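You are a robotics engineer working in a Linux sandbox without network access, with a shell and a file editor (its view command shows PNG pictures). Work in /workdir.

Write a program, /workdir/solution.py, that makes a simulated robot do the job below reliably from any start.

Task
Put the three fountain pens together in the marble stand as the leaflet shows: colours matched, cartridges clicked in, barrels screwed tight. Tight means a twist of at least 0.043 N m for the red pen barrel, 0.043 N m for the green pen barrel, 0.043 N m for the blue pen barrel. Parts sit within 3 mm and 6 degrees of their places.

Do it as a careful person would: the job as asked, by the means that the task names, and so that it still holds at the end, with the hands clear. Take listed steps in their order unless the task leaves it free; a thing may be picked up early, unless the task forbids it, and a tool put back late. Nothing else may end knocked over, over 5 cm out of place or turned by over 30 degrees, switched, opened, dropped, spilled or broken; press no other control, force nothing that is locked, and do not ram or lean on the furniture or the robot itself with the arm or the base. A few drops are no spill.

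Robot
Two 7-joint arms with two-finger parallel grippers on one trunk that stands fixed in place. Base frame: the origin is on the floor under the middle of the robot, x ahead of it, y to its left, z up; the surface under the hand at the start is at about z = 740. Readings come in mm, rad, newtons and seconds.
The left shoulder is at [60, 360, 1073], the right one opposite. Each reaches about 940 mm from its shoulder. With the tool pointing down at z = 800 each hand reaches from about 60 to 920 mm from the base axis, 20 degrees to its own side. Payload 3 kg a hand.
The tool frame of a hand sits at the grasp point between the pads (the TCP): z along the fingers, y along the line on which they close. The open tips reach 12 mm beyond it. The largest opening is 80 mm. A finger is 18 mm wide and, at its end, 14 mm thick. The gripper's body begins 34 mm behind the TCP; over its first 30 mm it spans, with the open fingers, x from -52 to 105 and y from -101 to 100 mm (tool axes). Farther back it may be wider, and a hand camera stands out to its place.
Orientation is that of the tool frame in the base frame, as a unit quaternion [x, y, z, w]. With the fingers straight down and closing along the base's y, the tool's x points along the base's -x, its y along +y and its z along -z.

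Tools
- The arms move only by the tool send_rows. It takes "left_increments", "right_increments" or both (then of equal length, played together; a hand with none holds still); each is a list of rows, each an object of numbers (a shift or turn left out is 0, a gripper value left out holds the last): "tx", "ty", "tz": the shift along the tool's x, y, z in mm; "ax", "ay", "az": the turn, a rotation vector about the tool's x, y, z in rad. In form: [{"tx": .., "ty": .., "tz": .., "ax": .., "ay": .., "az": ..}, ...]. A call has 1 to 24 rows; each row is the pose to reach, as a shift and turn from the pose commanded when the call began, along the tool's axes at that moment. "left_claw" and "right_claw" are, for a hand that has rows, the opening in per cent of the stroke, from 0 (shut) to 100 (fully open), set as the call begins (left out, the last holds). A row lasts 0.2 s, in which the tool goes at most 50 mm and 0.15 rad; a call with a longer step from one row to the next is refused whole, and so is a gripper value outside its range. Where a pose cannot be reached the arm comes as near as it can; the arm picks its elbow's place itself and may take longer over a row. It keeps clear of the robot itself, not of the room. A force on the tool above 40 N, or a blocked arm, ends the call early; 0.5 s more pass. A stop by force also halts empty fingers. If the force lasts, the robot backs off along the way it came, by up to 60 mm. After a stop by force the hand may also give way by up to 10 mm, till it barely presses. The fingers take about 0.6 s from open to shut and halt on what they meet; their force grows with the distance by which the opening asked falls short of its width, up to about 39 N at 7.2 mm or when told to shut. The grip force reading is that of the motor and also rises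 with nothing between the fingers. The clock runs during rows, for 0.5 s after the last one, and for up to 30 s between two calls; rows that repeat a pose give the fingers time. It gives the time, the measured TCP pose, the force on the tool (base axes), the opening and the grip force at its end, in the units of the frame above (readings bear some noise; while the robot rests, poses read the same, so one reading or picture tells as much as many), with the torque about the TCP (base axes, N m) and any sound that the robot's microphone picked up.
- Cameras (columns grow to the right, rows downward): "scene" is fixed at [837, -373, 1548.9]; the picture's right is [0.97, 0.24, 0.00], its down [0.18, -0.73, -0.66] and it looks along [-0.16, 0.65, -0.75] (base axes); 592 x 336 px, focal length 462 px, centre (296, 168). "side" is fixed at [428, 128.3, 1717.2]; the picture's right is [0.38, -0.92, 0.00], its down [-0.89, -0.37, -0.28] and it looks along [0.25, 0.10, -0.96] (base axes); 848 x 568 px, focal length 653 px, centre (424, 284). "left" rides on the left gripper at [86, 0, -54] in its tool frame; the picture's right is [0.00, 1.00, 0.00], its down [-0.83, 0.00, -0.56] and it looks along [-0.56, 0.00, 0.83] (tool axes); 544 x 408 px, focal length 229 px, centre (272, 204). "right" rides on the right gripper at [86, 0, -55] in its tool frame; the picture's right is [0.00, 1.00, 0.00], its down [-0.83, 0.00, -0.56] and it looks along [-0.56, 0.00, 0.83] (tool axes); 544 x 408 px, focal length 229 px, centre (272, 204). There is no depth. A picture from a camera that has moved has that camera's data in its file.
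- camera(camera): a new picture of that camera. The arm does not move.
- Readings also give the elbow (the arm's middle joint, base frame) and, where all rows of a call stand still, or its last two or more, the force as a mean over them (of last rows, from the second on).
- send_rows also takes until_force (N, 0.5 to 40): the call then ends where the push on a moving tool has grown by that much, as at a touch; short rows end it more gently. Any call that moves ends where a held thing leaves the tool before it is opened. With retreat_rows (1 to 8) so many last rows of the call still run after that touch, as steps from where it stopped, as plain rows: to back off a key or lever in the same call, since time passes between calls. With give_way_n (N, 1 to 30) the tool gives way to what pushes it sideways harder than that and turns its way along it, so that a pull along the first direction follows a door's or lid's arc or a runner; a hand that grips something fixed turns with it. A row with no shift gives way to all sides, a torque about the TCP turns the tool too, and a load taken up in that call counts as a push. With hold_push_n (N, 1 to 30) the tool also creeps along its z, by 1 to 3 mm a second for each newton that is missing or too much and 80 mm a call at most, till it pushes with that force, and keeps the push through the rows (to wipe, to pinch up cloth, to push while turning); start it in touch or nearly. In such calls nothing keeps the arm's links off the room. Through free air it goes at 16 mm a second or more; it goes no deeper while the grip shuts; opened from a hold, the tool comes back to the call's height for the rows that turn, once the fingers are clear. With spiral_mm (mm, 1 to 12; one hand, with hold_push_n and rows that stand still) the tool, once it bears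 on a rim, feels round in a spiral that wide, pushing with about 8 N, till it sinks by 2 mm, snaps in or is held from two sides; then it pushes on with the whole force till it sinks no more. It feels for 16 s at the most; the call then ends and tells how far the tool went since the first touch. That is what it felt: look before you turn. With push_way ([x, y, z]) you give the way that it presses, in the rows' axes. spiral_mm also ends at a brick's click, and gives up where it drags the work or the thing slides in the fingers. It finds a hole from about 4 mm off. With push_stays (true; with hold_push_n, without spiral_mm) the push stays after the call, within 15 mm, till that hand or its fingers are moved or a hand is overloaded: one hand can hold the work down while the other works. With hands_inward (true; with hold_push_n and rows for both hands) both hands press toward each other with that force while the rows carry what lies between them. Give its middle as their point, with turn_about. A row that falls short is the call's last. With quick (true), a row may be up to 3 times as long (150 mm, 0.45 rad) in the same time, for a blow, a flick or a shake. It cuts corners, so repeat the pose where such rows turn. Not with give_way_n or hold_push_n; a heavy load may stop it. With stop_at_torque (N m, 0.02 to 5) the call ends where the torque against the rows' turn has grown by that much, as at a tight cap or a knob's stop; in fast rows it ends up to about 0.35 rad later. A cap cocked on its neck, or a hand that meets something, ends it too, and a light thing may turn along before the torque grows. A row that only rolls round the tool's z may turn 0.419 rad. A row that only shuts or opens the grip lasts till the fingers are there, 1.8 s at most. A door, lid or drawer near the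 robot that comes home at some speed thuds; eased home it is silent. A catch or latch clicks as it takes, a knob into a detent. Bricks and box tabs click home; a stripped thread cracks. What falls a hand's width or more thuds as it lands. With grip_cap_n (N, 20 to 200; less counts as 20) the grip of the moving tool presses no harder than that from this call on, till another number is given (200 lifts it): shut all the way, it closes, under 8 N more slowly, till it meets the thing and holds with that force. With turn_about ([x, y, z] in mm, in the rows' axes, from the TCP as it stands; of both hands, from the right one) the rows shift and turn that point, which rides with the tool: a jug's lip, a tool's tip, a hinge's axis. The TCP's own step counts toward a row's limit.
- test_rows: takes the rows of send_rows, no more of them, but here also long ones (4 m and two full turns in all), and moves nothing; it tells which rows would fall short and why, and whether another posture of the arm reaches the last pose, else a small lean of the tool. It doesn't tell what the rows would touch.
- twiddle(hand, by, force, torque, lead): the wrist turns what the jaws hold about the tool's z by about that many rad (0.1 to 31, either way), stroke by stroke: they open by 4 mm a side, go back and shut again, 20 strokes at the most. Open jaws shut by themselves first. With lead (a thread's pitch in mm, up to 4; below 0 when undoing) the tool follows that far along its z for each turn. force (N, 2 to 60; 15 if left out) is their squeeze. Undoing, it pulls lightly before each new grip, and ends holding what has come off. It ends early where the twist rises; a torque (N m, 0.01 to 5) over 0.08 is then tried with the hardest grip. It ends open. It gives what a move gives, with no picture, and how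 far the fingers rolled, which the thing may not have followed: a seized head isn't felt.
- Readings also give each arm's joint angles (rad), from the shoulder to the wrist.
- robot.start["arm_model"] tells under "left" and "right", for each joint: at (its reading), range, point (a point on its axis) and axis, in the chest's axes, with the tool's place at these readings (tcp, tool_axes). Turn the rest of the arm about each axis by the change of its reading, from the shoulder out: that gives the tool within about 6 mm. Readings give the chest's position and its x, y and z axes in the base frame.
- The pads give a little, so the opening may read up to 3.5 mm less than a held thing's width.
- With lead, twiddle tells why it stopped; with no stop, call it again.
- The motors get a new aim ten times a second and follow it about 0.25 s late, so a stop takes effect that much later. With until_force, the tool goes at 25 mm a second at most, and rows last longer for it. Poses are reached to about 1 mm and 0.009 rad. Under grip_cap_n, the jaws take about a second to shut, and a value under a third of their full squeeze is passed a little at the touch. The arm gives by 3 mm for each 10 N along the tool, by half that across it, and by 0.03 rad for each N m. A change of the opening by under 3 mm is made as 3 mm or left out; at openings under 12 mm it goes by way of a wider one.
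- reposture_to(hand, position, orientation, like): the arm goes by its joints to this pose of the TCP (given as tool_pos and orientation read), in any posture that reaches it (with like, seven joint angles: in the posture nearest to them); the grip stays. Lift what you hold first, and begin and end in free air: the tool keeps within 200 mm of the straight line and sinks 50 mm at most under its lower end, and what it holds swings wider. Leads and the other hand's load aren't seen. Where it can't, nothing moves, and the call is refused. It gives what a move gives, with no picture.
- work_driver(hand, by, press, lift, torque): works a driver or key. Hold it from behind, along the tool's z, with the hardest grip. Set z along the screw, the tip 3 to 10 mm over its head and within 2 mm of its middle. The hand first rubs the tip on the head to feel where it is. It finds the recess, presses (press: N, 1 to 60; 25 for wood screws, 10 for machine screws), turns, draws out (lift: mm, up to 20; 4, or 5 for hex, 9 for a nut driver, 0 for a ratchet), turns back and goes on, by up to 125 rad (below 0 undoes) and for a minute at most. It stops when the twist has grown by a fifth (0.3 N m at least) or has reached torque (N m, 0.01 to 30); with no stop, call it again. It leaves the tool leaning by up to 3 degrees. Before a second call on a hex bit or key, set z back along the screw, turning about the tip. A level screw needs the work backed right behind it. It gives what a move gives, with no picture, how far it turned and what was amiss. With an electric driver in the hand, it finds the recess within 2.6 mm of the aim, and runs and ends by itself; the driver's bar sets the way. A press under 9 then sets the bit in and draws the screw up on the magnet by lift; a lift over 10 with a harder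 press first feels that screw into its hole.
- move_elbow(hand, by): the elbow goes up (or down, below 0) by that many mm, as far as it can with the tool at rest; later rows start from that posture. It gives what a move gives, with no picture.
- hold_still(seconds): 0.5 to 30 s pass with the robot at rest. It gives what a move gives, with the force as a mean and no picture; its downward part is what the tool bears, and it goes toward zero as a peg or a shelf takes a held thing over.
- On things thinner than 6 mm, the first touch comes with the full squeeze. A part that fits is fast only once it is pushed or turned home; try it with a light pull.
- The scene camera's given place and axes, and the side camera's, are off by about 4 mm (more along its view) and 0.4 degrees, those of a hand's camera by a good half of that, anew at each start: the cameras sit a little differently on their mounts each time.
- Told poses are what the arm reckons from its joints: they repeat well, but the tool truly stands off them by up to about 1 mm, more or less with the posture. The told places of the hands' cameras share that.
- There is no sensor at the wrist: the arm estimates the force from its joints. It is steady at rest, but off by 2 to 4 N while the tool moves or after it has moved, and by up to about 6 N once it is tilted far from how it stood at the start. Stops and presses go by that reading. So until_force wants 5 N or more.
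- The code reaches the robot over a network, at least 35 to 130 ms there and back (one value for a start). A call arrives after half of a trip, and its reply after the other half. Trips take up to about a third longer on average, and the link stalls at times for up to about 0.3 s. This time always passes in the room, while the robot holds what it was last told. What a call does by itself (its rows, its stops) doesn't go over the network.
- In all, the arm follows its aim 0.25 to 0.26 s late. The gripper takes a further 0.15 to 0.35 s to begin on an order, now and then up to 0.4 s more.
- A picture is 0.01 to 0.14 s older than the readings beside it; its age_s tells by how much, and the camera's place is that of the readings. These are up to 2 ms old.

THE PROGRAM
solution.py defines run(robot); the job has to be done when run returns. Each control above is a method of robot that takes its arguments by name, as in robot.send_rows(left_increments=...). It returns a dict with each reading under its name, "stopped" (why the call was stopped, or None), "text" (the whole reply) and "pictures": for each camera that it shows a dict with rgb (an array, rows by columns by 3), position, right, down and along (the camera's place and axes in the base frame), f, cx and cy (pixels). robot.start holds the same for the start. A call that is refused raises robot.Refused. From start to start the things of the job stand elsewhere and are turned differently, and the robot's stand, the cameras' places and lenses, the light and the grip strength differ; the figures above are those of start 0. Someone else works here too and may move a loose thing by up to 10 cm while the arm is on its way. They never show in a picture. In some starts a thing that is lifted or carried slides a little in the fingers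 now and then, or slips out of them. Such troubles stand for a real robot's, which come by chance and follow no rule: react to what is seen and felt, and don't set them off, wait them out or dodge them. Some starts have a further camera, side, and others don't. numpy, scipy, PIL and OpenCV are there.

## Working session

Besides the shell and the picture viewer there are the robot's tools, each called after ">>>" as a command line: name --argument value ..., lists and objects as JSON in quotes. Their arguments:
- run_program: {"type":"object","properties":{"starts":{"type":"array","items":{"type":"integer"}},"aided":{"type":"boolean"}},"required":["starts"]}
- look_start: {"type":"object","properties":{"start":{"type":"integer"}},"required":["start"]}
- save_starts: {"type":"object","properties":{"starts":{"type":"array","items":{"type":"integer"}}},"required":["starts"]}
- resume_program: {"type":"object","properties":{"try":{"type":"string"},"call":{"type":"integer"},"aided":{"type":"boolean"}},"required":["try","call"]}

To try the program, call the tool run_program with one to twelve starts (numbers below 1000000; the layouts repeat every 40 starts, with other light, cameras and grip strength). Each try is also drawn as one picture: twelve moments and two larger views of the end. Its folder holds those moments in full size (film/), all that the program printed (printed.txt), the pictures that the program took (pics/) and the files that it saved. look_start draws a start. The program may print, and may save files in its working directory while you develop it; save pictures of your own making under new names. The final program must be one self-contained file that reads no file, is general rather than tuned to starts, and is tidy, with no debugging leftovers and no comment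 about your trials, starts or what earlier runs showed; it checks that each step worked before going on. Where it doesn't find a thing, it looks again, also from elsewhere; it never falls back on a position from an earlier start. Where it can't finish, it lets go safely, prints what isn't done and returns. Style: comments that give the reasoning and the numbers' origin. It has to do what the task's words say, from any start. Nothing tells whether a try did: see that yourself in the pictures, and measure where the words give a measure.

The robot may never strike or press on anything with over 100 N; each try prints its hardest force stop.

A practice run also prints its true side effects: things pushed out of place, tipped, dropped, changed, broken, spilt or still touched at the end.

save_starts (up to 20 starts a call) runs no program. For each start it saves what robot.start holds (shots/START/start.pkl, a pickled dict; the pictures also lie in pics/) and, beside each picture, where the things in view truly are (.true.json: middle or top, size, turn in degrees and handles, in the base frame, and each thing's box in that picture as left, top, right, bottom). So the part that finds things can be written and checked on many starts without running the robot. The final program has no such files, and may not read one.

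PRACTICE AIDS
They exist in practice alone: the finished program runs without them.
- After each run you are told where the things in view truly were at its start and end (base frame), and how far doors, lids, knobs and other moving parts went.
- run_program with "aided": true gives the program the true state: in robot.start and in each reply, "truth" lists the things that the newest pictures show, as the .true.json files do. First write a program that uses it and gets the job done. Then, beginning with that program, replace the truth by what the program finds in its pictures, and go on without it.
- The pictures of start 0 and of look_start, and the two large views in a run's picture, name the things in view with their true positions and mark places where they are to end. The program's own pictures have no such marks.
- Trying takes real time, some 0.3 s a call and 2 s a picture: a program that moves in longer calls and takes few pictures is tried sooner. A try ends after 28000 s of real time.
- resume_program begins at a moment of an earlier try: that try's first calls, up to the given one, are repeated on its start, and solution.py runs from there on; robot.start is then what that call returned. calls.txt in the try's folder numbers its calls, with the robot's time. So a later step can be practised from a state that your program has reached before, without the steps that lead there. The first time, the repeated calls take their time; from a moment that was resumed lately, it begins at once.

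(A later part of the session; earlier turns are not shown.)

>>> run_program --starts '[2015,2016,2017,2018]' --aided true

```text
start 2015: the program ran to its end; ended at 1213 s after 635 calls; force stops 0; side effects: none; picture: runs/039_start2015/film.png
truly, at the start (base frame, mm): marble pen stand middle [753.0, 373.0, 771.0], turned -78.0 degrees; red nib section middle [597.0, 386.0, 761.0], turned -89.0 degrees; green nib section middle [594.0, 486.0, 761.0], turned -89.0 degrees; blue nib section middle [595.0, 436.0, 761.0], turned -89.0 degrees; red ink cartridge middle [708.0, 115.0, 775.0], turned 148.0 degrees; red pen barrel middle [724.0, 46.0, 805.0], turned 148.0 degrees; green ink cartridge middle [682.0, 72.0, 775.0], turned 148.0 degrees; green pen barrel middle [777.0, 130.0, 805.0], turned 148.0 degrees; blue ink cartridge middle [735.0, 157.0, 775.0], turned 148.0 degrees; blue pen barrel middle [751.0, 88.0, 805.0], turned 148.0 degrees; dispenser cheek middle [705.0, -65.0, 766.0], turned -83.0 degrees; dispenser cheek middle [670.0, -125.0, 766.0], turned -97.0 degrees; shop door lever middle [389.0, 672.0, 1021.0], turned to -0.0 degrees (shut 0.0, open 40.0); spindle knob middle [670.0, -220.0, 756.0], turned -180.0 degrees; tape rail middle [800.0, -100.0, 752.0], turned -95.0 degrees; peg block middle [729.0, 101.0, 759.0], turned -122.0 degrees
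truly, at the end (base frame, mm): marble pen stand middle [752.0, 373.0, 771.0], turned -78.0 degrees; red nib section middle [738.0, 440.0, 797.0], turned -96.0 degrees; green nib section middle [752.0, 373.0, 797.0], turned -4.0 degrees; blue nib section middle [767.0, 307.0, 797.0], turned 125.0 degrees; red ink cartridge middle [738.0, 440.0, 846.0], turned 57.0 degrees; red pen barrel middle [738.0, 440.0, 860.0], turned 95.0 degrees; green ink cartridge middle [752.0, 373.0, 846.0], turned -3.0 degrees; green pen barrel middle [752.0, 373.0, 860.0], turned 4.0 degrees; blue ink cartridge middle [767.0, 307.0, 846.0], turned 77.0 degrees; blue pen barrel middle [767.0, 307.0, 860.0], turned 76.0 degrees; shop door lever middle [389.0, 672.0, 1021.0], turned to -0.0 degrees (shut 0.0, open 40.0); tape spindle middle [670.0, -320.0, 809.0], turned -180.0 degrees; pen rest middle [604.0, 459.0, 749.0], turned -95.0 degrees; spindle knob middle [670.0, -220.0, 756.0], turned -180.0 degrees; dispenser cheek middle [670.0, -125.0, 766.0], turned -97.0 degrees
truly, parts that move: shop door lever turns from 0 (shut) to 40 (open) degrees: -0 at the start, -0 to -0 on the way, -0 at the end; shop door turns from 0 (shut) to 100 (open) degrees: 0 at the start, 0 to 0 on the way, 0 at the end
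wall ('section', 'green') tray [600.3 361.2   0. ]
186 FAULT: put against the tray
wall ('section', 'red') tray [594. 367.   0.]
392 FAULT: put against the tray
1213 all three pens are put together
end t=1213 calls=635 pics=110 real=1537 cpu=102

start 2016: the program ran to its end; ended at 1247 s after 651 calls; force stops 0; side effects: none; picture: runs/039_start2016/film.png
truly, at the start (base frame, mm): marble pen stand middle [765.0, 137.0, 771.0], turned -116.0 degrees; red nib section middle [699.0, 295.0, 761.0], turned -58.0 degrees; green nib section middle [646.0, 380.0, 761.0], turned -58.0 degrees; blue nib section middle [672.0, 337.0, 761.0], turned -58.0 degrees; red ink cartridge middle [576.0, -3.0, 775.0], turned 169.0 degrees; red pen barrel middle [615.0, -61.0, 805.0], turned 169.0 degrees; green ink cartridge middle [566.0, -52.0, 775.0], turned 169.0 degrees; green pen barrel middle [634.0, 37.0, 805.0], turned 169.0 degrees; blue ink cartridge middle [585.0, 46.0, 775.0], turned 169.0 degrees; blue pen barrel middle [625.0, -12.0, 805.0], turned 169.0 degrees; shop door lever middle [389.0, 572.0, 1021.0], turned to -0.0 degrees (shut 0.0, open 40.0); peg block middle [600.0, -8.0, 759.0], turned -101.0 degrees; dispenser cheek middle [705.0, -165.0, 766.0], turned -83.0 degrees; dispenser cheek middle [670.0, -225.0, 766.0], turned -97.0 degrees; pen rest middle [680.0, 342.0, 749.0], turned -58.0 degrees; spindle knob middle [670.0, -320.0, 756.0], turned 180.0 degrees
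truly, at the end (base frame, mm): marble pen stand middle [766.0, 137.0, 771.0], turned -116.0 degrees; red nib section middle [796.0, 198.0, 797.0], turned -126.0 degrees; green nib section middle [765.0, 138.0, 797.0], turned -137.0 degrees; blue nib section middle [735.0, 76.0, 797.0], turned 118.0 degrees; red ink cartridge middle [796.0, 198.0, 846.0], turned 41.0 degrees; red pen barrel middle [796.0, 198.0, 860.0], turned 95.0 degrees; green ink cartridge middle [765.0, 138.0, 846.0], turned 17.0 degrees; green pen barrel middle [765.0, 138.0, 860.0], turned -10.0 degrees; blue ink cartridge middle [735.0, 76.0, 846.0], turned 78.0 degrees; blue pen barrel middle [735.0, 76.0, 860.0], turned -41.0 degrees; shop door lever middle [389.0, 572.0, 1021.0], turned to -0.0 degrees (shut 0.0, open 40.0); pen rest middle [682.0, 342.0, 749.0], turned -57.0 degrees; dispenser cheek middle [670.0, -225.0, 766.0], turned -97.0 degrees; spindle knob middle [670.0, -320.0, 756.0], turned 180.0 degrees; tape spindle middle [670.0, -420.0, 809.0], turned 180.0 degrees; dispenser cheek middle [705.0, -165.0, 766.0], turned -83.0 degrees
truly, parts that move: shop door lever turns from 0 (shut) to 40 (open) degrees: -0 at the start, -0 to -0 on the way, -0 at the end; shop door turns from 0 (shut) to 100 (open) degrees: 0 at the start, 0 to 0 on the way, 0 at the end
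wall ('section', 'red') tray [674.5 284.6   0. ]
86 FAULT: put against the tray
88 100.25 is not a number from 0 to 100
wall ('section', 'green') tray [664.7 301.    0. ]
328 FAULT: put against the tray
1247 all three pens are put together
end t=1247 calls=651 pics=113 real=1601 cpu=122

start 2017: the program ran to its end; ended at 1197 s after 618 calls; force stops 0; side effects: none; picture: runs/039_start2017/film.png
truly, at the start (base frame, mm): marble pen stand middle [700.0, 139.0, 771.0], turned 4.0 degrees; red nib section middle [711.0, 334.0, 761.0], turned -118.0 degrees; green nib section middle [757.0, 422.0, 761.0], turned -118.0 degrees; blue nib section middle [734.0, 378.0, 761.0], turned -118.0 degrees; red ink cartridge middle [681.0, -5.0, 775.0], turned 160.0 degrees; red pen barrel middle [711.0, -69.0, 805.0], turned 160.0 degrees; green ink cartridge middle [664.0, -52.0, 775.0], turned 160.0 degrees; green pen barrel middle [745.0, 24.0, 805.0], turned 160.0 degrees; blue ink cartridge middle [698.0, 42.0, 775.0], turned 160.0 degrees; blue pen barrel middle [728.0, -22.0, 805.0], turned 160.0 degrees; shop door lever middle [389.0, 572.0, 1021.0], turned to -0.0 degrees (shut 0.0, open 40.0); pen rest middle [742.0, 374.0, 749.0], turned -118.0 degrees; dispenser cheek middle [705.0, -165.0, 766.0], turned -83.0 degrees; peg block middle [704.0, -14.0, 759.0], turned -110.0 degrees; dispenser cheek middle [670.0, -225.0, 766.0], turned -97.0 degrees; spindle knob middle [670.0, -320.0, 756.0], turned 180.0 degrees
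truly, at the end (base frame, mm): marble pen stand middle [700.0, 139.0, 771.0], turned 4.0 degrees; red nib section middle [632.0, 134.0, 797.0], turned -146.0 degrees; green nib section middle [699.0, 139.0, 797.0], turned 132.0 degrees; blue nib section middle [767.0, 144.0, 797.0], turned -111.0 degrees; red ink cartridge middle [632.0, 134.0, 846.0], turned 12.0 degrees; red pen barrel middle [632.0, 134.0, 860.0], turned 48.0 degrees; green ink cartridge middle [699.0, 139.0, 846.0], turned 42.0 degrees; green pen barrel middle [699.0, 139.0, 860.0], turned 78.0 degrees; blue ink cartridge middle [767.0, 144.0, 846.0], turned 51.0 degrees; blue pen barrel middle [767.0, 144.0, 860.0], turned 80.0 degrees; shop door lever middle [389.0, 572.0, 1021.0], turned to -0.0 degrees (shut 0.0, open 40.0); tape spindle middle [670.0, -420.0, 809.0], turned 180.0 degrees; spindle knob middle [670.0, -320.0, 756.0], turned 180.0 degrees; dispenser cheek middle [670.0, -225.0, 766.0], turned -97.0 degrees; dispenser cheek middle [705.0, -165.0, 766.0], turned -83.0 degrees
truly, parts that move: shop door lever turns from 0 (shut) to 40 (open) degrees: -0 at the start, -0 to -0 on the way, -0 at the end
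wall ('section', 'blue') tray [701.6 310.7   0. ]
91 FAULT: put against the tray
93 100.12499999999999 is not a number from 0 to 100
wall ('section', 'red') tray [708.5 307.5   0. ]
398 FAULT: put against the tray
1197 all three pens are put together
end t=1197 calls=618 pics=106 real=1500 cpu=117

start 2018: the program ran to its end; ended at 1302 s after 694 calls; force stops 11, the hardest at 40 N; side effects: none; picture: runs/039_start2018/film.png
truly, at the start (base frame, mm): marble pen stand middle [791.0, 113.0, 771.0], turned 73.0 degrees; red nib section middle [766.0, 351.0, 761.0], turned -60.0 degrees; green nib section middle [717.0, 438.0, 761.0], turned -60.0 degrees; blue nib section middle [742.0, 394.0, 761.0], turned -60.0 degrees; red ink cartridge middle [588.0, 100.0, 775.0], turned 154.0 degrees; red pen barrel middle [611.0, 33.0, 805.0], turned 154.0 degrees; green ink cartridge middle [566.0, 55.0, 775.0], turned 154.0 degrees; green pen barrel middle [654.0, 124.0, 805.0], turned 154.0 degrees; blue ink cartridge middle [609.0, 145.0, 775.0], turned 154.0 degrees; blue pen barrel middle [633.0, 79.0, 805.0], turned 154.0 degrees; shop door lever middle [389.0, 572.0, 1021.0], turned to -0.0 degrees (shut 0.0, open 40.0); pen rest middle [749.0, 399.0, 749.0], turned -60.0 degrees; peg block middle [610.0, 89.0, 759.0], turned -116.0 degrees; dispenser cheek middle [705.0, -165.0, 766.0], turned -83.0 degrees; dispenser cheek middle [670.0, -225.0, 766.0], turned -97.0 degrees; spindle knob middle [670.0, -320.0, 756.0], turned -180.0 degrees
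truly, at the end (base frame, mm): marble pen stand middle [791.0, 112.0, 771.0], turned 73.0 degrees; red nib section middle [770.0, 48.0, 797.0], turned 178.0 degrees; green nib section middle [791.0, 113.0, 797.0], turned 98.0 degrees; blue nib section middle [690.0, 484.0, 747.0], turned -24.0 degrees; red ink cartridge middle [770.0, 48.0, 846.0], turned 30.0 degrees; red pen barrel middle [770.0, 48.0, 860.0], turned -19.0 degrees; green pen barrel middle [791.0, 113.0, 860.0], turned -12.0 degrees; blue ink cartridge middle [609.0, 145.0, 775.0], turned 154.0 degrees; blue pen barrel middle [633.0, 79.0, 805.0], turned 154.0 degrees; shop door lever middle [389.0, 572.0, 1021.0], turned to -0.0 degrees (shut 0.0, open 40.0); dispenser cheek middle [670.0, -225.0, 766.0], turned -97.0 degrees; peg block middle [610.0, 89.0, 759.0], turned -116.0 degrees; spindle knob middle [670.0, -320.0, 756.0], turned -180.0 degrees; tape spindle middle [670.0, -420.0, 809.0], turned -180.0 degrees; dispenser cheek middle [705.0, -165.0, 766.0], turned -83.0 degrees
truly, parts that move: shop door lever turns from 0 (shut) to 40 (open) degrees: -0 at the start, -0 to -0 on the way, -0 at the end
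wall ('section', 'red') tray [731.8 360.    0. ]
88 FAULT: put against the tray
wall ('section', 'blue') tray [729.  365.4   0. ]
324 FAULT: put against the tray
448 the left hand was stopped: stopped (left hand): the force on the tool passed its limit at 40 N (the readings are from after the stop); the commanded p
472 the left hand was stopped: stopped (left hand): the force on the tool passed its limit at 40 N (the readings are from after the stop); the commanded p
492 the left hand was stopped: stopped (left hand): the force on the tool passed its limit at 40 N (the readings are from after the stop); the commanded p
515 the left hand was stopped: stopped (left hand): the force on the tool passed its limit at 40 N (the readings are from after the stop); the commanded p
536 the left hand was stopped: stopped (left hand): the force on the tool passed its limit at 40 N (the readings are from after the stop); the commanded p
1172 the left hand was stopped: stopped (left hand): the force on the tool passed its limit at 40 N (the readings are from after the stop); the commanded p
1196 the left hand was stopped: stopped (left hand): the force on the tool passed its limit at 40 N (the readings are from after the stop); the commanded p
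1216 the left hand was stopped: stopped (left hand): the force on the tool passed its limit at 40 N (the readings are from after the stop); the commanded p
1237 the left hand was stopped: stopped (left hand): the force on the tool passed its limit at 40 N (the readings are from after the stop); the commanded p
1260 the left hand was stopped: stopped (left hand): the force on the tool passed its limit at 40 N (the readings are from after the stop); the commanded p
1282 the left hand was stopped: stopped (left hand): the force on the tool passed its limit at 40 N (the readings are from after the stop); the commanded p
1302 not done: blue section, blue cartridge, blue barrel
end t=1302 calls=694 pics=135 real=1585 cpu=164
```

```bash
cd /workdir && sed -n '/FAULT wall/,$p' runs/039_start2018/log.txt | awk '$1>=324 && $1<=475' | grep -v " have " | cut -c1-210; grep -h -A12 " shove " runs/039_start201[567]/log.txt | grep -E "shove|send|PRINT" | cut -c1-200
```

```text
 325.1 #159       l send [1, 32.5] [696.7 347.3 883.2] z[ 30.  17. -94.] x[-82. -46. -34.] F [ 0.1 -1.2 -0.2] Mz 0.01 w 25.9 elb 338.0 q4 2.09
 325.9 #160       l send [1] [696.7 347.3 883.2] z[ 30.  17. -94.] x[-82. -46. -34.] F [ 0.  -1.2 -0.2] Mz 0.01 w 25.9 elb 338.0 q4 2.09
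 326.7 #161       r send [1, 32.5] [ 399.9 -229.8 1083.2] z[  -0.    0. -100.] x[-100.   -0.    0.] F [-1.2 -0.5  0.5] Mz 0.01 w 25.9 elb -357.0 q4 2.60
 327.4 #162       r send [1] [ 399.9 -229.8 1083.2] z[  -0.    0. -100.] x[-100.   -0.    0.] F [-1.1 -0.4  0.5] Mz 0.01 w 25.9 elb -357.0 q4 2.60
 327.4 #162 survey
 328.8 #163       l repo [] [666.  262.9 966.6] z[ 17.  13. -98.] x[-98. -12. -18.] F [ 0.8 -0.2  0.5] Mz 0.01 w 25.9 elb 318.0 q4 2.06
 330.2 #164       l repo [] [ 629.8  167.  1051. ] z[   0.   -0. -100.] x[-95.  32.  -0.] F [ 1.6 -1.  -0.1] Mz 0.04 w 25.9 elb 309.1 q4 1.89
 330.2 #165    look left v38
 332.4 #166       l repo [] [ 677.7  151.1 1011.9] z[   0.    0. -100.] x[-80. -60.  -0.] F [ 2.4 -0.7  0.4] Mz -0.12 w 25.9 elb 283.0 q4 1.73
 332.4 #167    look left v39
 334.5 #168       l repo [] [ 677.1  151.4 1011.2] z[  -0.   -0. -100.] x[-95.  32.  -0.] F [ 0.5 -1.   0.2] Mz 0.04 w 25.9 elb 283.0 q4 1.73
 336.6 #169       l repo [] [ 677.2  151.2 1010.8] z[  -0.    0. -100.] x[-28.  96.   0.] F [ 1.7 -2.4  0.1] Mz -0.02 w 25.9 elb 288.0 q4 1.73
 336.6 #170    look left v40
 336.6 #170 examine blue section@[715.7 368.8 753.4]/[ 47. -88.   4.]
 341.2 #171       l repo [] [681.  259.5 959.4] z[   0.   -1. -100.] x[-31.  95.  -1.] F [ 0.7 -0.9  1. ] Mz 0.13 w 25.9 elb 314.0 q4 1.88
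 343.0 #172       l repo [] [686.1 367.4 905.9] z[  -0.    0. -100.] x[-35.  94.   0.] F [ 0.9 -2.2 -0.7] Mz 0.07 w 25.9 elb 339.0 q4 1.92
 343.0 #173    look left v41
 346.3 #174       l repo [] [685.3 368.5 891.7] z[   0.    0. -100.] x[-100.   -1.   -0.] F [ 1.9 -1.3  0.9] Mz -0.04 w 25.9 elb 336.0 q4 1.93
 346.3 #175    look left v42
 348.8 #176       l repo [] [685.8 368.3 906.1] z[  -0.    0. -100.] x[-33. -94.  -0.] F [ 2.1 -1.7 -1.1] Mz -0.03 w 25.9 elb 336.8 q4 1.92
 348.8 #177    look left v43
 348.8 #177 pick [section, blue]
 348.8 #177 shove blue section@[717.3 372.1 748.6]/[ 48. -88.  -1.]
 348.8 #177   -> plan_shove [left hand, [735.3 322.8 755.6] z[ -3.  11. -99.] x[86. 51.  3.], [-68.5  98.5   0. ]] 7.4s
 360.2 #178       l send [1, 0.0] [685.8 368.5 906.1] z[  -0.    0. -100.] x[-33. -94.  -0.] F [ 2.  -1.4 -1.1] Mz -0.01 w 0.0 elb 336.8 q4 1.92
 362.6 #179       l repo [] [701.8 352.9 898.6] z[  -1.    4. -100.] x[-100.    5.    2.] F [ 1.1 -0.4  0.3] Mz 0.0 w 0.0 elb 333.8 q4 1.84
 365.0 #180       l repo [] [718.8 337.9 896.8] z[  -2.    7. -100.] x[-24.  97.   8.] F [ 1.7 -1.2 -0.4] Mz 0.06 w 0.0 elb 324.9 q4 1.75
 367.5 #181       l repo [] [735.  322.7 884.4] z[ -3.  11. -99.] x[86. 50.  3.] F [ 1.7 -0.3  0.5] Mz 0.05 w 0.0 elb 313.0 q4 1.66
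 374.2 #182       l send [14, 8.0] [735.3 322.8 755.9] z[ -3.  11. -99.] x[86. 51.  3.] F [ 1.6 -0.6 -0.9] Mz 0.1 w 0.0 elb 311.0 q4 1.61
 379.6 #183       l send [24, 8.0] [680.7 401.6 755.7] z[ -3.  10. -99.] x[86. 51.  3.] F [ 1.3 -1.2  0.2] Mz 0.03 w 0.0 elb 339.0 q4 1.88
 381.3 #184       l send [6, 8.0] [667.  421.3 756.1] z[ -3.  10. -99.] x[86. 51.  3.] F [ 2.8 -1.   0.5] Mz -0.09 w 0.0 elb 346.9 q4 1.93
 382.7 #185       l send [4] [666.2 421.9 884.5] z[ -3.  11. -99.] x[86. 51.  3.] F [ 2.5 -0.3 -0.2] Mz 0.03 w 0.0 elb 349.0 q4 1.98
 382.7 #185 seek [section, blue]
 385.6 #186       l repo [] [570.6 389.1 905.6] z[  -0.    0. -100.] x[-51.  86.   0.] F [ 2.1 -0.9 -0.4] Mz 0.04 w 0.0 elb 355.0 q4 2.35
 385.6 #187    look left v44
 388.1 #188       l repo [] [570.9 389.7 890.7] z[   0.   -0. -100.] x[-98. -19.  -0.] F [ 1.3 -1.1  1.3] Mz 0.03 w 0.0 elb 352.0 q4 2.36
 388.1 #189    look left v45
 390.4 #190       l repo [] [619.3 465.5 906.1] z[  -0.    0. -100.] x[-16. -99.   0.] F [ 1.9 -0.4  0. ] Mz 0.1 w 0.0 elb 373.2 q4 2.14
 390.4 #191    look left v46
 390.4 #191 pick [section, blue]
 390.4 #191 shove blue section@[680.7 465.6 748.6]/[-32. -95.  -1.]
 390.4 #191   -> plan_shove [left hand, [657.5 422.5 754.9] z[  -7.    2. -100.] x[-41. -91.   1.], [ 5.7 29.5  0. ]] 29.6s
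 421.2 #192       l send [1, 0.0] [619.2 465.3 906. ] z[  -0.    0. -100.] x[-16. -99.   0.] F [ 1.6 -0.4  0.2] Mz 0.11 w 0.0 elb 373.2 q4 2.14
 422.3 #193       l repo [] [657.1 423.1 882.7] z[  -7.    2. -100.] x[-41. -91.   1.] F [ 2.  -1.1 -0.8] Mz 0.16 w 0.0 elb 358.1 q4 1.97
 429.0 #194       l send [14, 8.0] [657.5 422.4 755.4] z[  -6.    2. -100.] x[-41. -91.   1.] F [ 2.2 -0.2 -0.4] Mz 0.11 w 0.0 elb 358.0 q4 1.93
 431.2 #195       l send [8, 8.0] [663.1 452.3 754.9] z[  -6.    2. -100.] x[-41. -91.   1.] F [ 0.7 -1.7  0.1] Mz -0.01 w 0.0 elb 370.0 q4 1.89
 432.5 #196       l send [4] [663.2 452.5 882.9] z[  -6.    2. -100.] x[-41. -91.   1.] F [2.2 0.1 0.7] Mz 0.09 w 0.0 elb 366.0 q4 1.94
 432.5 #196 seek [section, blue]
 435.0 #197       l repo [] [642.8 446.4 896.9] z[  -3.    1. -100.] x[-100.   -7.    3.] F [ 1.9 -1.3 -0.6] Mz 0.0 w 0.0 elb 367.9 q4 2.05
 437.2 #198       l repo [] [622.5 439.8 906.3] z[  -0.    0. -100.] x[-53.  85.   0.] F [ 1.9 -0.2 -0.1] Mz 0.13 w 0.0 elb 370.0 q4 2.15
 437.2 #199    look left v47
 439.7 #200       l repo [] [622.4 440.  891.4] z[  -0.   -0. -100.] x[-98. -21.   0.] F [ 1.6 -1.5  0.3] Mz -0.01 w 0.0 elb 366.0 q4 2.15
 439.7 #201    look left v48
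 442.1 #202       l repo [] [657.1 488.2 906.5] z[  -0.    0. -100.] x[-13. -99.   0.] F [ 2.6 -1.6 -0.7] Mz 0.03 w 0.0 elb 376.9 q4 1.98
 442.1 #203    look left v49
 442.1 #203 pick [section, blue]
 442.1 #203   -> plan_fetch [left hand, [ 4.9 -0.9 11.1] z[-96.  18. -21.] x[ 28.  62. -74.]] 1.0s
 446.6 #204       l send [1, np.float64(56.604535363245226)] [657.  488.2 906.2] z[  -0.    0. -100.] x[-14. -99.   0.] F [ 2.6 -0.7 -0.9] Mz 0.1 w 45.6 elb 376.9 q4 1.98
 448.3 #205       l repo [] [663.4 472.  901.9] z[  -3.    7. -100.] x[-70. -71.  -3.] F [ 0.6 -0.9  0.2] Mz -0.08 w 45.6 elb 372.0 q4 1.96 stops so far: 1, the hardest at 40 N stopped (left hand): the force on
 448.3 #205 PRINT the left hand was stopped: stopped (left hand): the force on the tool passed its limit at 40 N (the readings are from after the stop); the commanded pose is now the measured one
 449.1 #206       l send [1, 57.0] [663.4 471.8 901.7] z[  -3.    7. -100.] x[-70. -71.  -3.] F [ 0.7 -2.2  0.8] Mz 0.06 w 45.6 elb 372.2 q4 1.96 stops so far: 1, the hardest at 40 N
 449.9 #207       l send [1] [663.3 471.8 901.6] z[  -3.    7. -100.] x[-70. -71.  -3.] F [ 0.9 -2.5  0.6] Mz 0.04 w 45.6 elb 372.2 q4 1.96 stops so far: 1, the hardest at 40 N
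 450.6 #208       r send [1, 32.5] [ 400.  -229.6 1083.1] z[  -0.    0. -100.] x[-100.   -0.    0.] F [0.  0.2 0.3] Mz 0.08 w 25.9 elb -357.0 q4 2.60 stops so far: 1, the hardest at 40 N
 451.4 #209       r send [1] [ 400.  -229.6 1083.1] z[  -0.    0. -100.] x[-100.   -0.    0.] F [0.  0.2 0.4] Mz 0.08 w 25.9 elb -357.0 q4 2.60 stops so far: 1, the hardest at 40 N
 451.4 #209 survey
 452.6 #210       l repo [] [647.4 319.4 976.5] z[  -0.    4. -100.] x[-97. -23.  -0.] F [ 1.4 -1.   0.4] Mz 0.02 w 45.6 elb 336.8 q4 2.02 stops so far: 1, the hardest at 40 N
 454.6 #211       l repo [] [ 629.5  166.8 1051.1] z[   0.    0. -100.] x[-95.  32.   0.] F [ 0.9 -0.8  0.3] Mz 0.0 w 45.6 elb 307.9 q4 1.89 stops so far: 1, the hardest at 40 N
 454.6 #212    look left v50
 457.4 #213       l repo [] [ 677.3  150.4 1011.1] z[  -0.    0. -100.] x[-81. -59.   0.] F [ 1.3 -1.6  0.8] Mz 0.09 w 45.6 elb 282.0 q4 1.72 stops so far: 1, the hardest at 40 N
 457.4 #214    look left v51
 459.6 #215       l repo [] [ 676.9  150.8 1011.2] z[  -0.    0. -100.] x[-95.  33.   0.] F [ 3.2 -0.6  0.5] Mz 0.03 w 45.6 elb 284.0 q4 1.73 stops so far: 1, the hardest at 40 N
 461.6 #216       l repo [] [ 676.8  150.7 1010.9] z[  -0.    0. -100.] x[-28.  96.   0.] F [ 1.2 -1.1  0.3] Mz 0.0 w 45.6 elb 285.0 q4 1.73 stops so far: 1, the hardest at 40 N
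 461.6 #217    look left v52
 461.6 #217 examine blue section@[690.5 485.7 747.9]/[-42. -91.   1.]
 468.2 #218       l repo [] [660.  302.3 958.4] z[   0.    0. -100.] x[-40.  92.   0.] F [ 0.  -1.4  1. ] Mz 0.07 w 45.6 elb 325.0 q4 1.99 stops so far: 1, the hardest at 40 N
 469.5 #219       l repo [] [644.8 451.1 905.6] z[  -1.    1. -100.] x[-52.  86.   1.] F [  6.2 -10.7  -1.6] Mz 0.04 w 45.6 elb 370.0 q4 2.06 stops so far: 1, the hardest at 40 N
 469.5 #220    look left v53
 471.6 #221       l repo [] [645.  449.6 896.1] z[  -1.    1. -100.] x[-98.  19.   1.] F [ 1.3 -2.7 -1.1] Mz 0.03 w 45.6 elb 365.9 q4 2.06 stops so far: 2, the hardest at 40 N stopped (left hand): the force on 
 471.6 #221 PRINT the left hand was stopped: stopped (left hand): the force on the tool passed its limit at 40 N (the readings are from after the stop); the commanded pose is now the measured one
 472.3 #222       l send [1, 57.0] [644.9 449.5 896.1] z[  -0.    1. -100.] x[-98.  19.   1.] F [ 1.4 -3.3 -1.6] Mz 0.05 w 45.6 elb 365.9 q4 2.06 stops so far: 2, the hardest at 40 N
 473.1 #223       l send [1] [644.9 449.5 896.2] z[  -0.    1. -100.] x[-98.  19.   1.] F [ 1.  -3.3 -1.7] Mz 0.04 w 45.6 elb 365.9 q4 2.06 stops so far: 2, the hardest at 40 N
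 473.9 #224       r send [1, 32.5] [ 400.  -229.4 1083.2] z[  -0.    0. -100.] x[-100.   -0.    0.] F [-0.1  0.1  1.4] Mz 0.07 w 25.9 elb -357.0 q4 2.60 stops so far: 2, the hardest at 40 N
 474.6 #225       r send [1] [ 400.  -229.4 1083.2] z[  -0.    0. -100.] x[-100.   -0.    0.] F [-0.2  0.1  1.4] Mz 0.07 w 25.9 elb -357.0 q4 2.60 stops so far: 2, the hardest at 40 N
 474.6 #225 survey
 209.7 #114 shove green section@[610.9 354.9 747.8]/[-100.   -4.   -3.]
 209.7 #114   -> plan_shove [left hand, [664.1 347.  755.9] z[ 12.  -4. -99.] x[26. 97. -1.], [-79.7  -7.3   0. ]] 9.2s
 222.9 #115       l send [1, 0.0] [580.6 355.  906.6] z[   0.    0. -100.] x[-35. -93.  -0.] F [ 3.2 -1.4  1.2] Mz 0.05 w 0.0 elb 348.0 q4 2.32
 235.6 #118       l send [14, 8.0] [664.3 346.5 756.3] z[ 12.  -4. -99.] x[26. 97. -1.] F [ 3.2 -0.6  2.6] Mz 0.07 w 0.0 elb 330.9 q4 2.04
 240.5 #119       l send [21, 8.0] [584.4 339.9 756.6] z[ 12.  -4. -99.] x[26. 97. -1.] F [ 2.1 -1.3  2. ] Mz 0.13 w 0.0 elb 332.0 q4 2.33
 241.9 #120       l send [4] [583.7 339.8 885.1] z[ 12.  -4. -99.] x[26. 97. -1.] F [ 1.5 -0.9  1.2] Mz -0.07 w 0.0 elb 341.1 q4 2.40
 416.1 #218 shove red section@[584.1 363.8 746.1]/[100.  -6.   2.]
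 416.1 #218   -> plan_shove [left hand, [635.6 349.4 752.8] z[  -3.    0. -100.] x[-53. -85.   1.], [-60.   2.   0.]] 22.1s
 442.7 #219       l send [1, 0.0] [553.4 363.2 906.4] z[   0.    1. -100.] x[-34. -94.  -1.] F [1.6 0.8 0.9] Mz -0.09 w 0.0 elb 350.1 q4 2.42
 451.0 #221       l send [14, 8.0] [635.8 349.3 753.2] z[  -3.    1. -100.] x[-52. -85.   1.] F [ 1.1 -0.5  2.5] Mz 0.05 w 0.0 elb 328.0 q4 2.05
 454.6 #222       l send [15, 8.0] [575.6 351.9 753.1] z[  -3.    0. -100.] x[-53. -85.   2.] F [3.8 1.2 2.6] Mz 0.0 w 0.0 elb 331.0 q4 2.27
 456.0 #223       l send [4] [575.3 351.4 881.3] z[  -3.    0. -100.] x[-52. -85.   1.] F [1.6 1.4 0.8] Mz 0.02 w 0.0 elb 342.0 q4 2.32
 108.5 #57 shove red section@[663.5 288.7 747.6]/[ 57. -82.  -5.]
 108.5 #57   -> plan_shove [left hand, [683.9 239.9 753. ] z[  -6.    7. -100.] x[-87. -50.   2.], [-91.8 118.6   0. ]] 7.0s
 120.0 #58       l send [1, 0.0] [633.8 291.7 905.7] z[   0.    0. -100.] x[-45. -89.  -0.] F [-0.4  1.3 -1.1] Mz 0.01 w 0.0 elb 320.9 q4 2.12
 128.2 #60       l send [14, 8.0] [684.1 240.1 753. ] z[  -6.    7. -100.] x[-87. -50.   1.] F [-0.5  1.2  1.3] Mz 0.23 w 0.0 elb 276.8 q4 1.77
 133.6 #61       l send [24, 8.0] [626.4 315.1 753.6] z[  -6.    7. -100.] x[-87. -50.   1.] F [0.5 0.3 0.1] Mz -0.01 w 0.0 elb 305.0 q4 2.06
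 136.9 #62       l send [14, 8.0] [591.9 358.1 753.4] z[  -6.    7. -100.] x[-87. -50.   1.] F [ 1.2  0.9 -0.5] Mz 0.12 w 0.0 elb 323.1 q4 2.20
 138.2 #63       l send [4] [591.9 358.4 883.9] z[  -6.    7. -100.] x[-87. -50.   1.] F [-0.6 -1.  -1.5] Mz -0.02 w 0.0 elb 337.1 q4 2.24
 147.1 #70 shove red section@[617.2 361.5 747.6]/[ 48. -87.  -6.]
 147.1 #70   -> plan_shove [left hand, [633.2 311.  754.5] z[ 22.  22. -95.] x[84. 46. 30.], [-41.1  56.7   0. ]] 8.6s
 159.6 #71       l send [1, 0.0] [541.6 404.8 906. ] z[  -0.    0. -100.] x[-26. -97.  -0.] F [-0.3 -0.1 -0.1] Mz 0.08 w 0.0 elb 364.2 q4 2.45
 173.1 #75       l send [14, 8.0] [632.8 311.  754.8] z[ 22.  22. -95.] x[84. 46. 30.] F [-0.5  2.3  2.5] Mz 0.1 w 0.0 elb 300.0 q4 2.16
 177.3 #76       l send [18, 8.0] [592.6 368.  755.1] z[ 22.  22. -95.] x[84. 46. 30.] F [ 0.9 -0.4  2.3] Mz 0.16 w 0.0 elb 311.9 q4 2.31
 178.6 #77       l send [4] [591.6 367.8 885.5] z[ 22.  22. -95.] x[84. 46. 30.] F [ 0.6  0.6 -2. ] Mz 0.08 w 0.0 elb 348.9 q4 2.41
 352.7 #177 shove green section@[652.9 305.6 747.9]/[ 59. -80.  -8.]
 352.7 #177   -> plan_shove [left hand, [675.  254.4 754. ] z[-12.  18. -98.] x[-94. -33.   5.], [-84.2  99.1   0. ]] 7.0s
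 364.4 #178       l send [1, 0.0] [624.  306.9 905.9] z[   0.    0. -100.] x[-43. -90.  -0.] F [-0.2 -0.3 -0.7] Mz 0.21 w 0.0 elb 323.9 q4 2.16
 372.8 #180       l send [14, 8.0] [675.  254.3 754.8] z[-12.  18. -98.] x[-94. -34.   6.] F [-0.4 -0.5  3.4] Mz 0.2 w 0.0 elb 275.8 q4 1.75
 378.2 #181       l send [24, 8.0] [614.6 326.3 754.6] z[-12.  18. -98.] x[-94. -33.   5.] F [ 2.1 -2.7  2. ] Mz 0.01 w 0.0 elb 301.1 q4 2.05
 380.5 #182       l send [9, 8.0] [590.4 353.7 754.5] z[-12.  18. -98.] x[-94. -33.   5.] F [-0.1  0.9  1.4] Mz 0.11 w 0.0 elb 310.9 q4 2.15
 382.6 #183       l send [4] [590.8 353.6 887.4] z[-12.  18. -98.] x[-94. -33.   5.] F [-1.   1.8  0.4] Mz 0.05 w 0.0 elb 329.0 q4 2.19
 391.4 #190 shove green section@[622.5 355.7 747.9]/[ 43. -90.  -1.]
 391.4 #190   -> plan_shove [left hand, [635.2 304.4 756.5] z[ 22.  22. -95.] x[84. 46. 30.], [-42.8  67.6   0. ]] 8.4s
 404.8 #191       l send [1, 0.0] [539.4 401.8 905.6] z[   0.    0. -100.] x[-26. -97.  -0.] F [ 0.7  0.2 -0.2] Mz 0.07 w 0.0 elb 363.0 q4 2.46
 418.9 #195       l send [14, 8.0] [635.2 304.8 756.5] z[ 22.  22. -95.] x[84. 46. 30.] F [-0.7  1.5  2.4] Mz 0.35 w 0.0 elb 298.9 q4 2.15
 423.7 #196       l send [21, 8.0] [592.8 372.  757.2] z[ 22.  22. -95.] x[84. 46. 30.] F [ 1.2 -0.3  0.1] Mz 0.09 w 0.0 elb 315.8 q4 2.31
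 425.0 #197       l send [4] [591.6 372.6 885.3] z[ 22.  22. -95.] x[84. 46. 30.] F [ 0.6  0.9 -1. ] Mz -0.01 w 0.0 elb 350.0 q4 2.41
 115.8 #58 shove blue section@[688.3 309.8 749. ]/[ 91. -42.  -3.]
 115.8 #58   -> plan_shove [left hand, [730.1 279.2 753.8] z[   2.    0. -100.] x[63. 78.  2.], [-54.1  26.    0. ]] 15.5s
 136.4 #59       l send [1, 0.0] [656.2 311.1 905.8] z[   0.    0. -100.] x[-42. -91.  -0.] F [-0.7  0.7  0.3] Mz 0.01 w 0.0 elb 322.1 q4 2.03
 150.2 #63       l send [14, 8.0] [730.1 279.1 753.8] z[   2.    1. -100.] x[63. 78.  2.] F [0.3 0.8 2.1] Mz 0.25 w 0.0 elb 298.0 q4 1.67
 154.0 #64       l send [16, 8.0] [676.1 305.1 753.5] z[   2.    1. -100.] x[63. 78.  2.] F [-0.6  0.7  2. ] Mz 0.02 w 0.0 elb 308.9 q4 1.92
 155.6 #65       l send [4] [675.6 305.5 882.3] z[   2.    1. -100.] x[63. 78.  2.] F [-0.4  1.9  1.3] Mz 0.18 w 0.0 elb 317.1 q4 1.98
 424.1 #216 shove red section@[696.  305.8 748.2]/[ 89. -45.  -1.]
 424.1 #216   -> plan_shove [left hand, [736.  272.9 754. ] z[  -3.    0. -100.] x[-53. -85.   1.], [-63.2  30.1   0. ]] 15.1s
 444.3 #217       l send [1, 0.0] [665.3 308.  905.9] z[   0.   -0. -100.] x[-42. -91.   0.] F [0.6 0.2 0.9] Mz 0.12 w 0.0 elb 320.1 q4 2.00
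 452.5 #219       l send [14, 8.0] [736.2 273.3 754.2] z[  -3.    1. -100.] x[-53. -85.   1.] F [-1.1  0.4  1.2] Mz 0.2 w 0.0 elb 297.0 q4 1.58
 456.7 #220       l send [18, 8.0] [672.9 302.6 754. ] z[  -3.    0. -100.] x[-53. -85.   1.] F [ 0.6 -0.1  0.5] Mz 0.09 w 0.0 elb 306.9 q4 1.89
 458.1 #221       l send [4] [672.2 303.7 882.1] z[  -3.    0. -100.] x[-53. -85.   1.] F [-0.2  0.2  0.4] Mz 0.09 w 0.0 elb 317.2 q4 1.94
```

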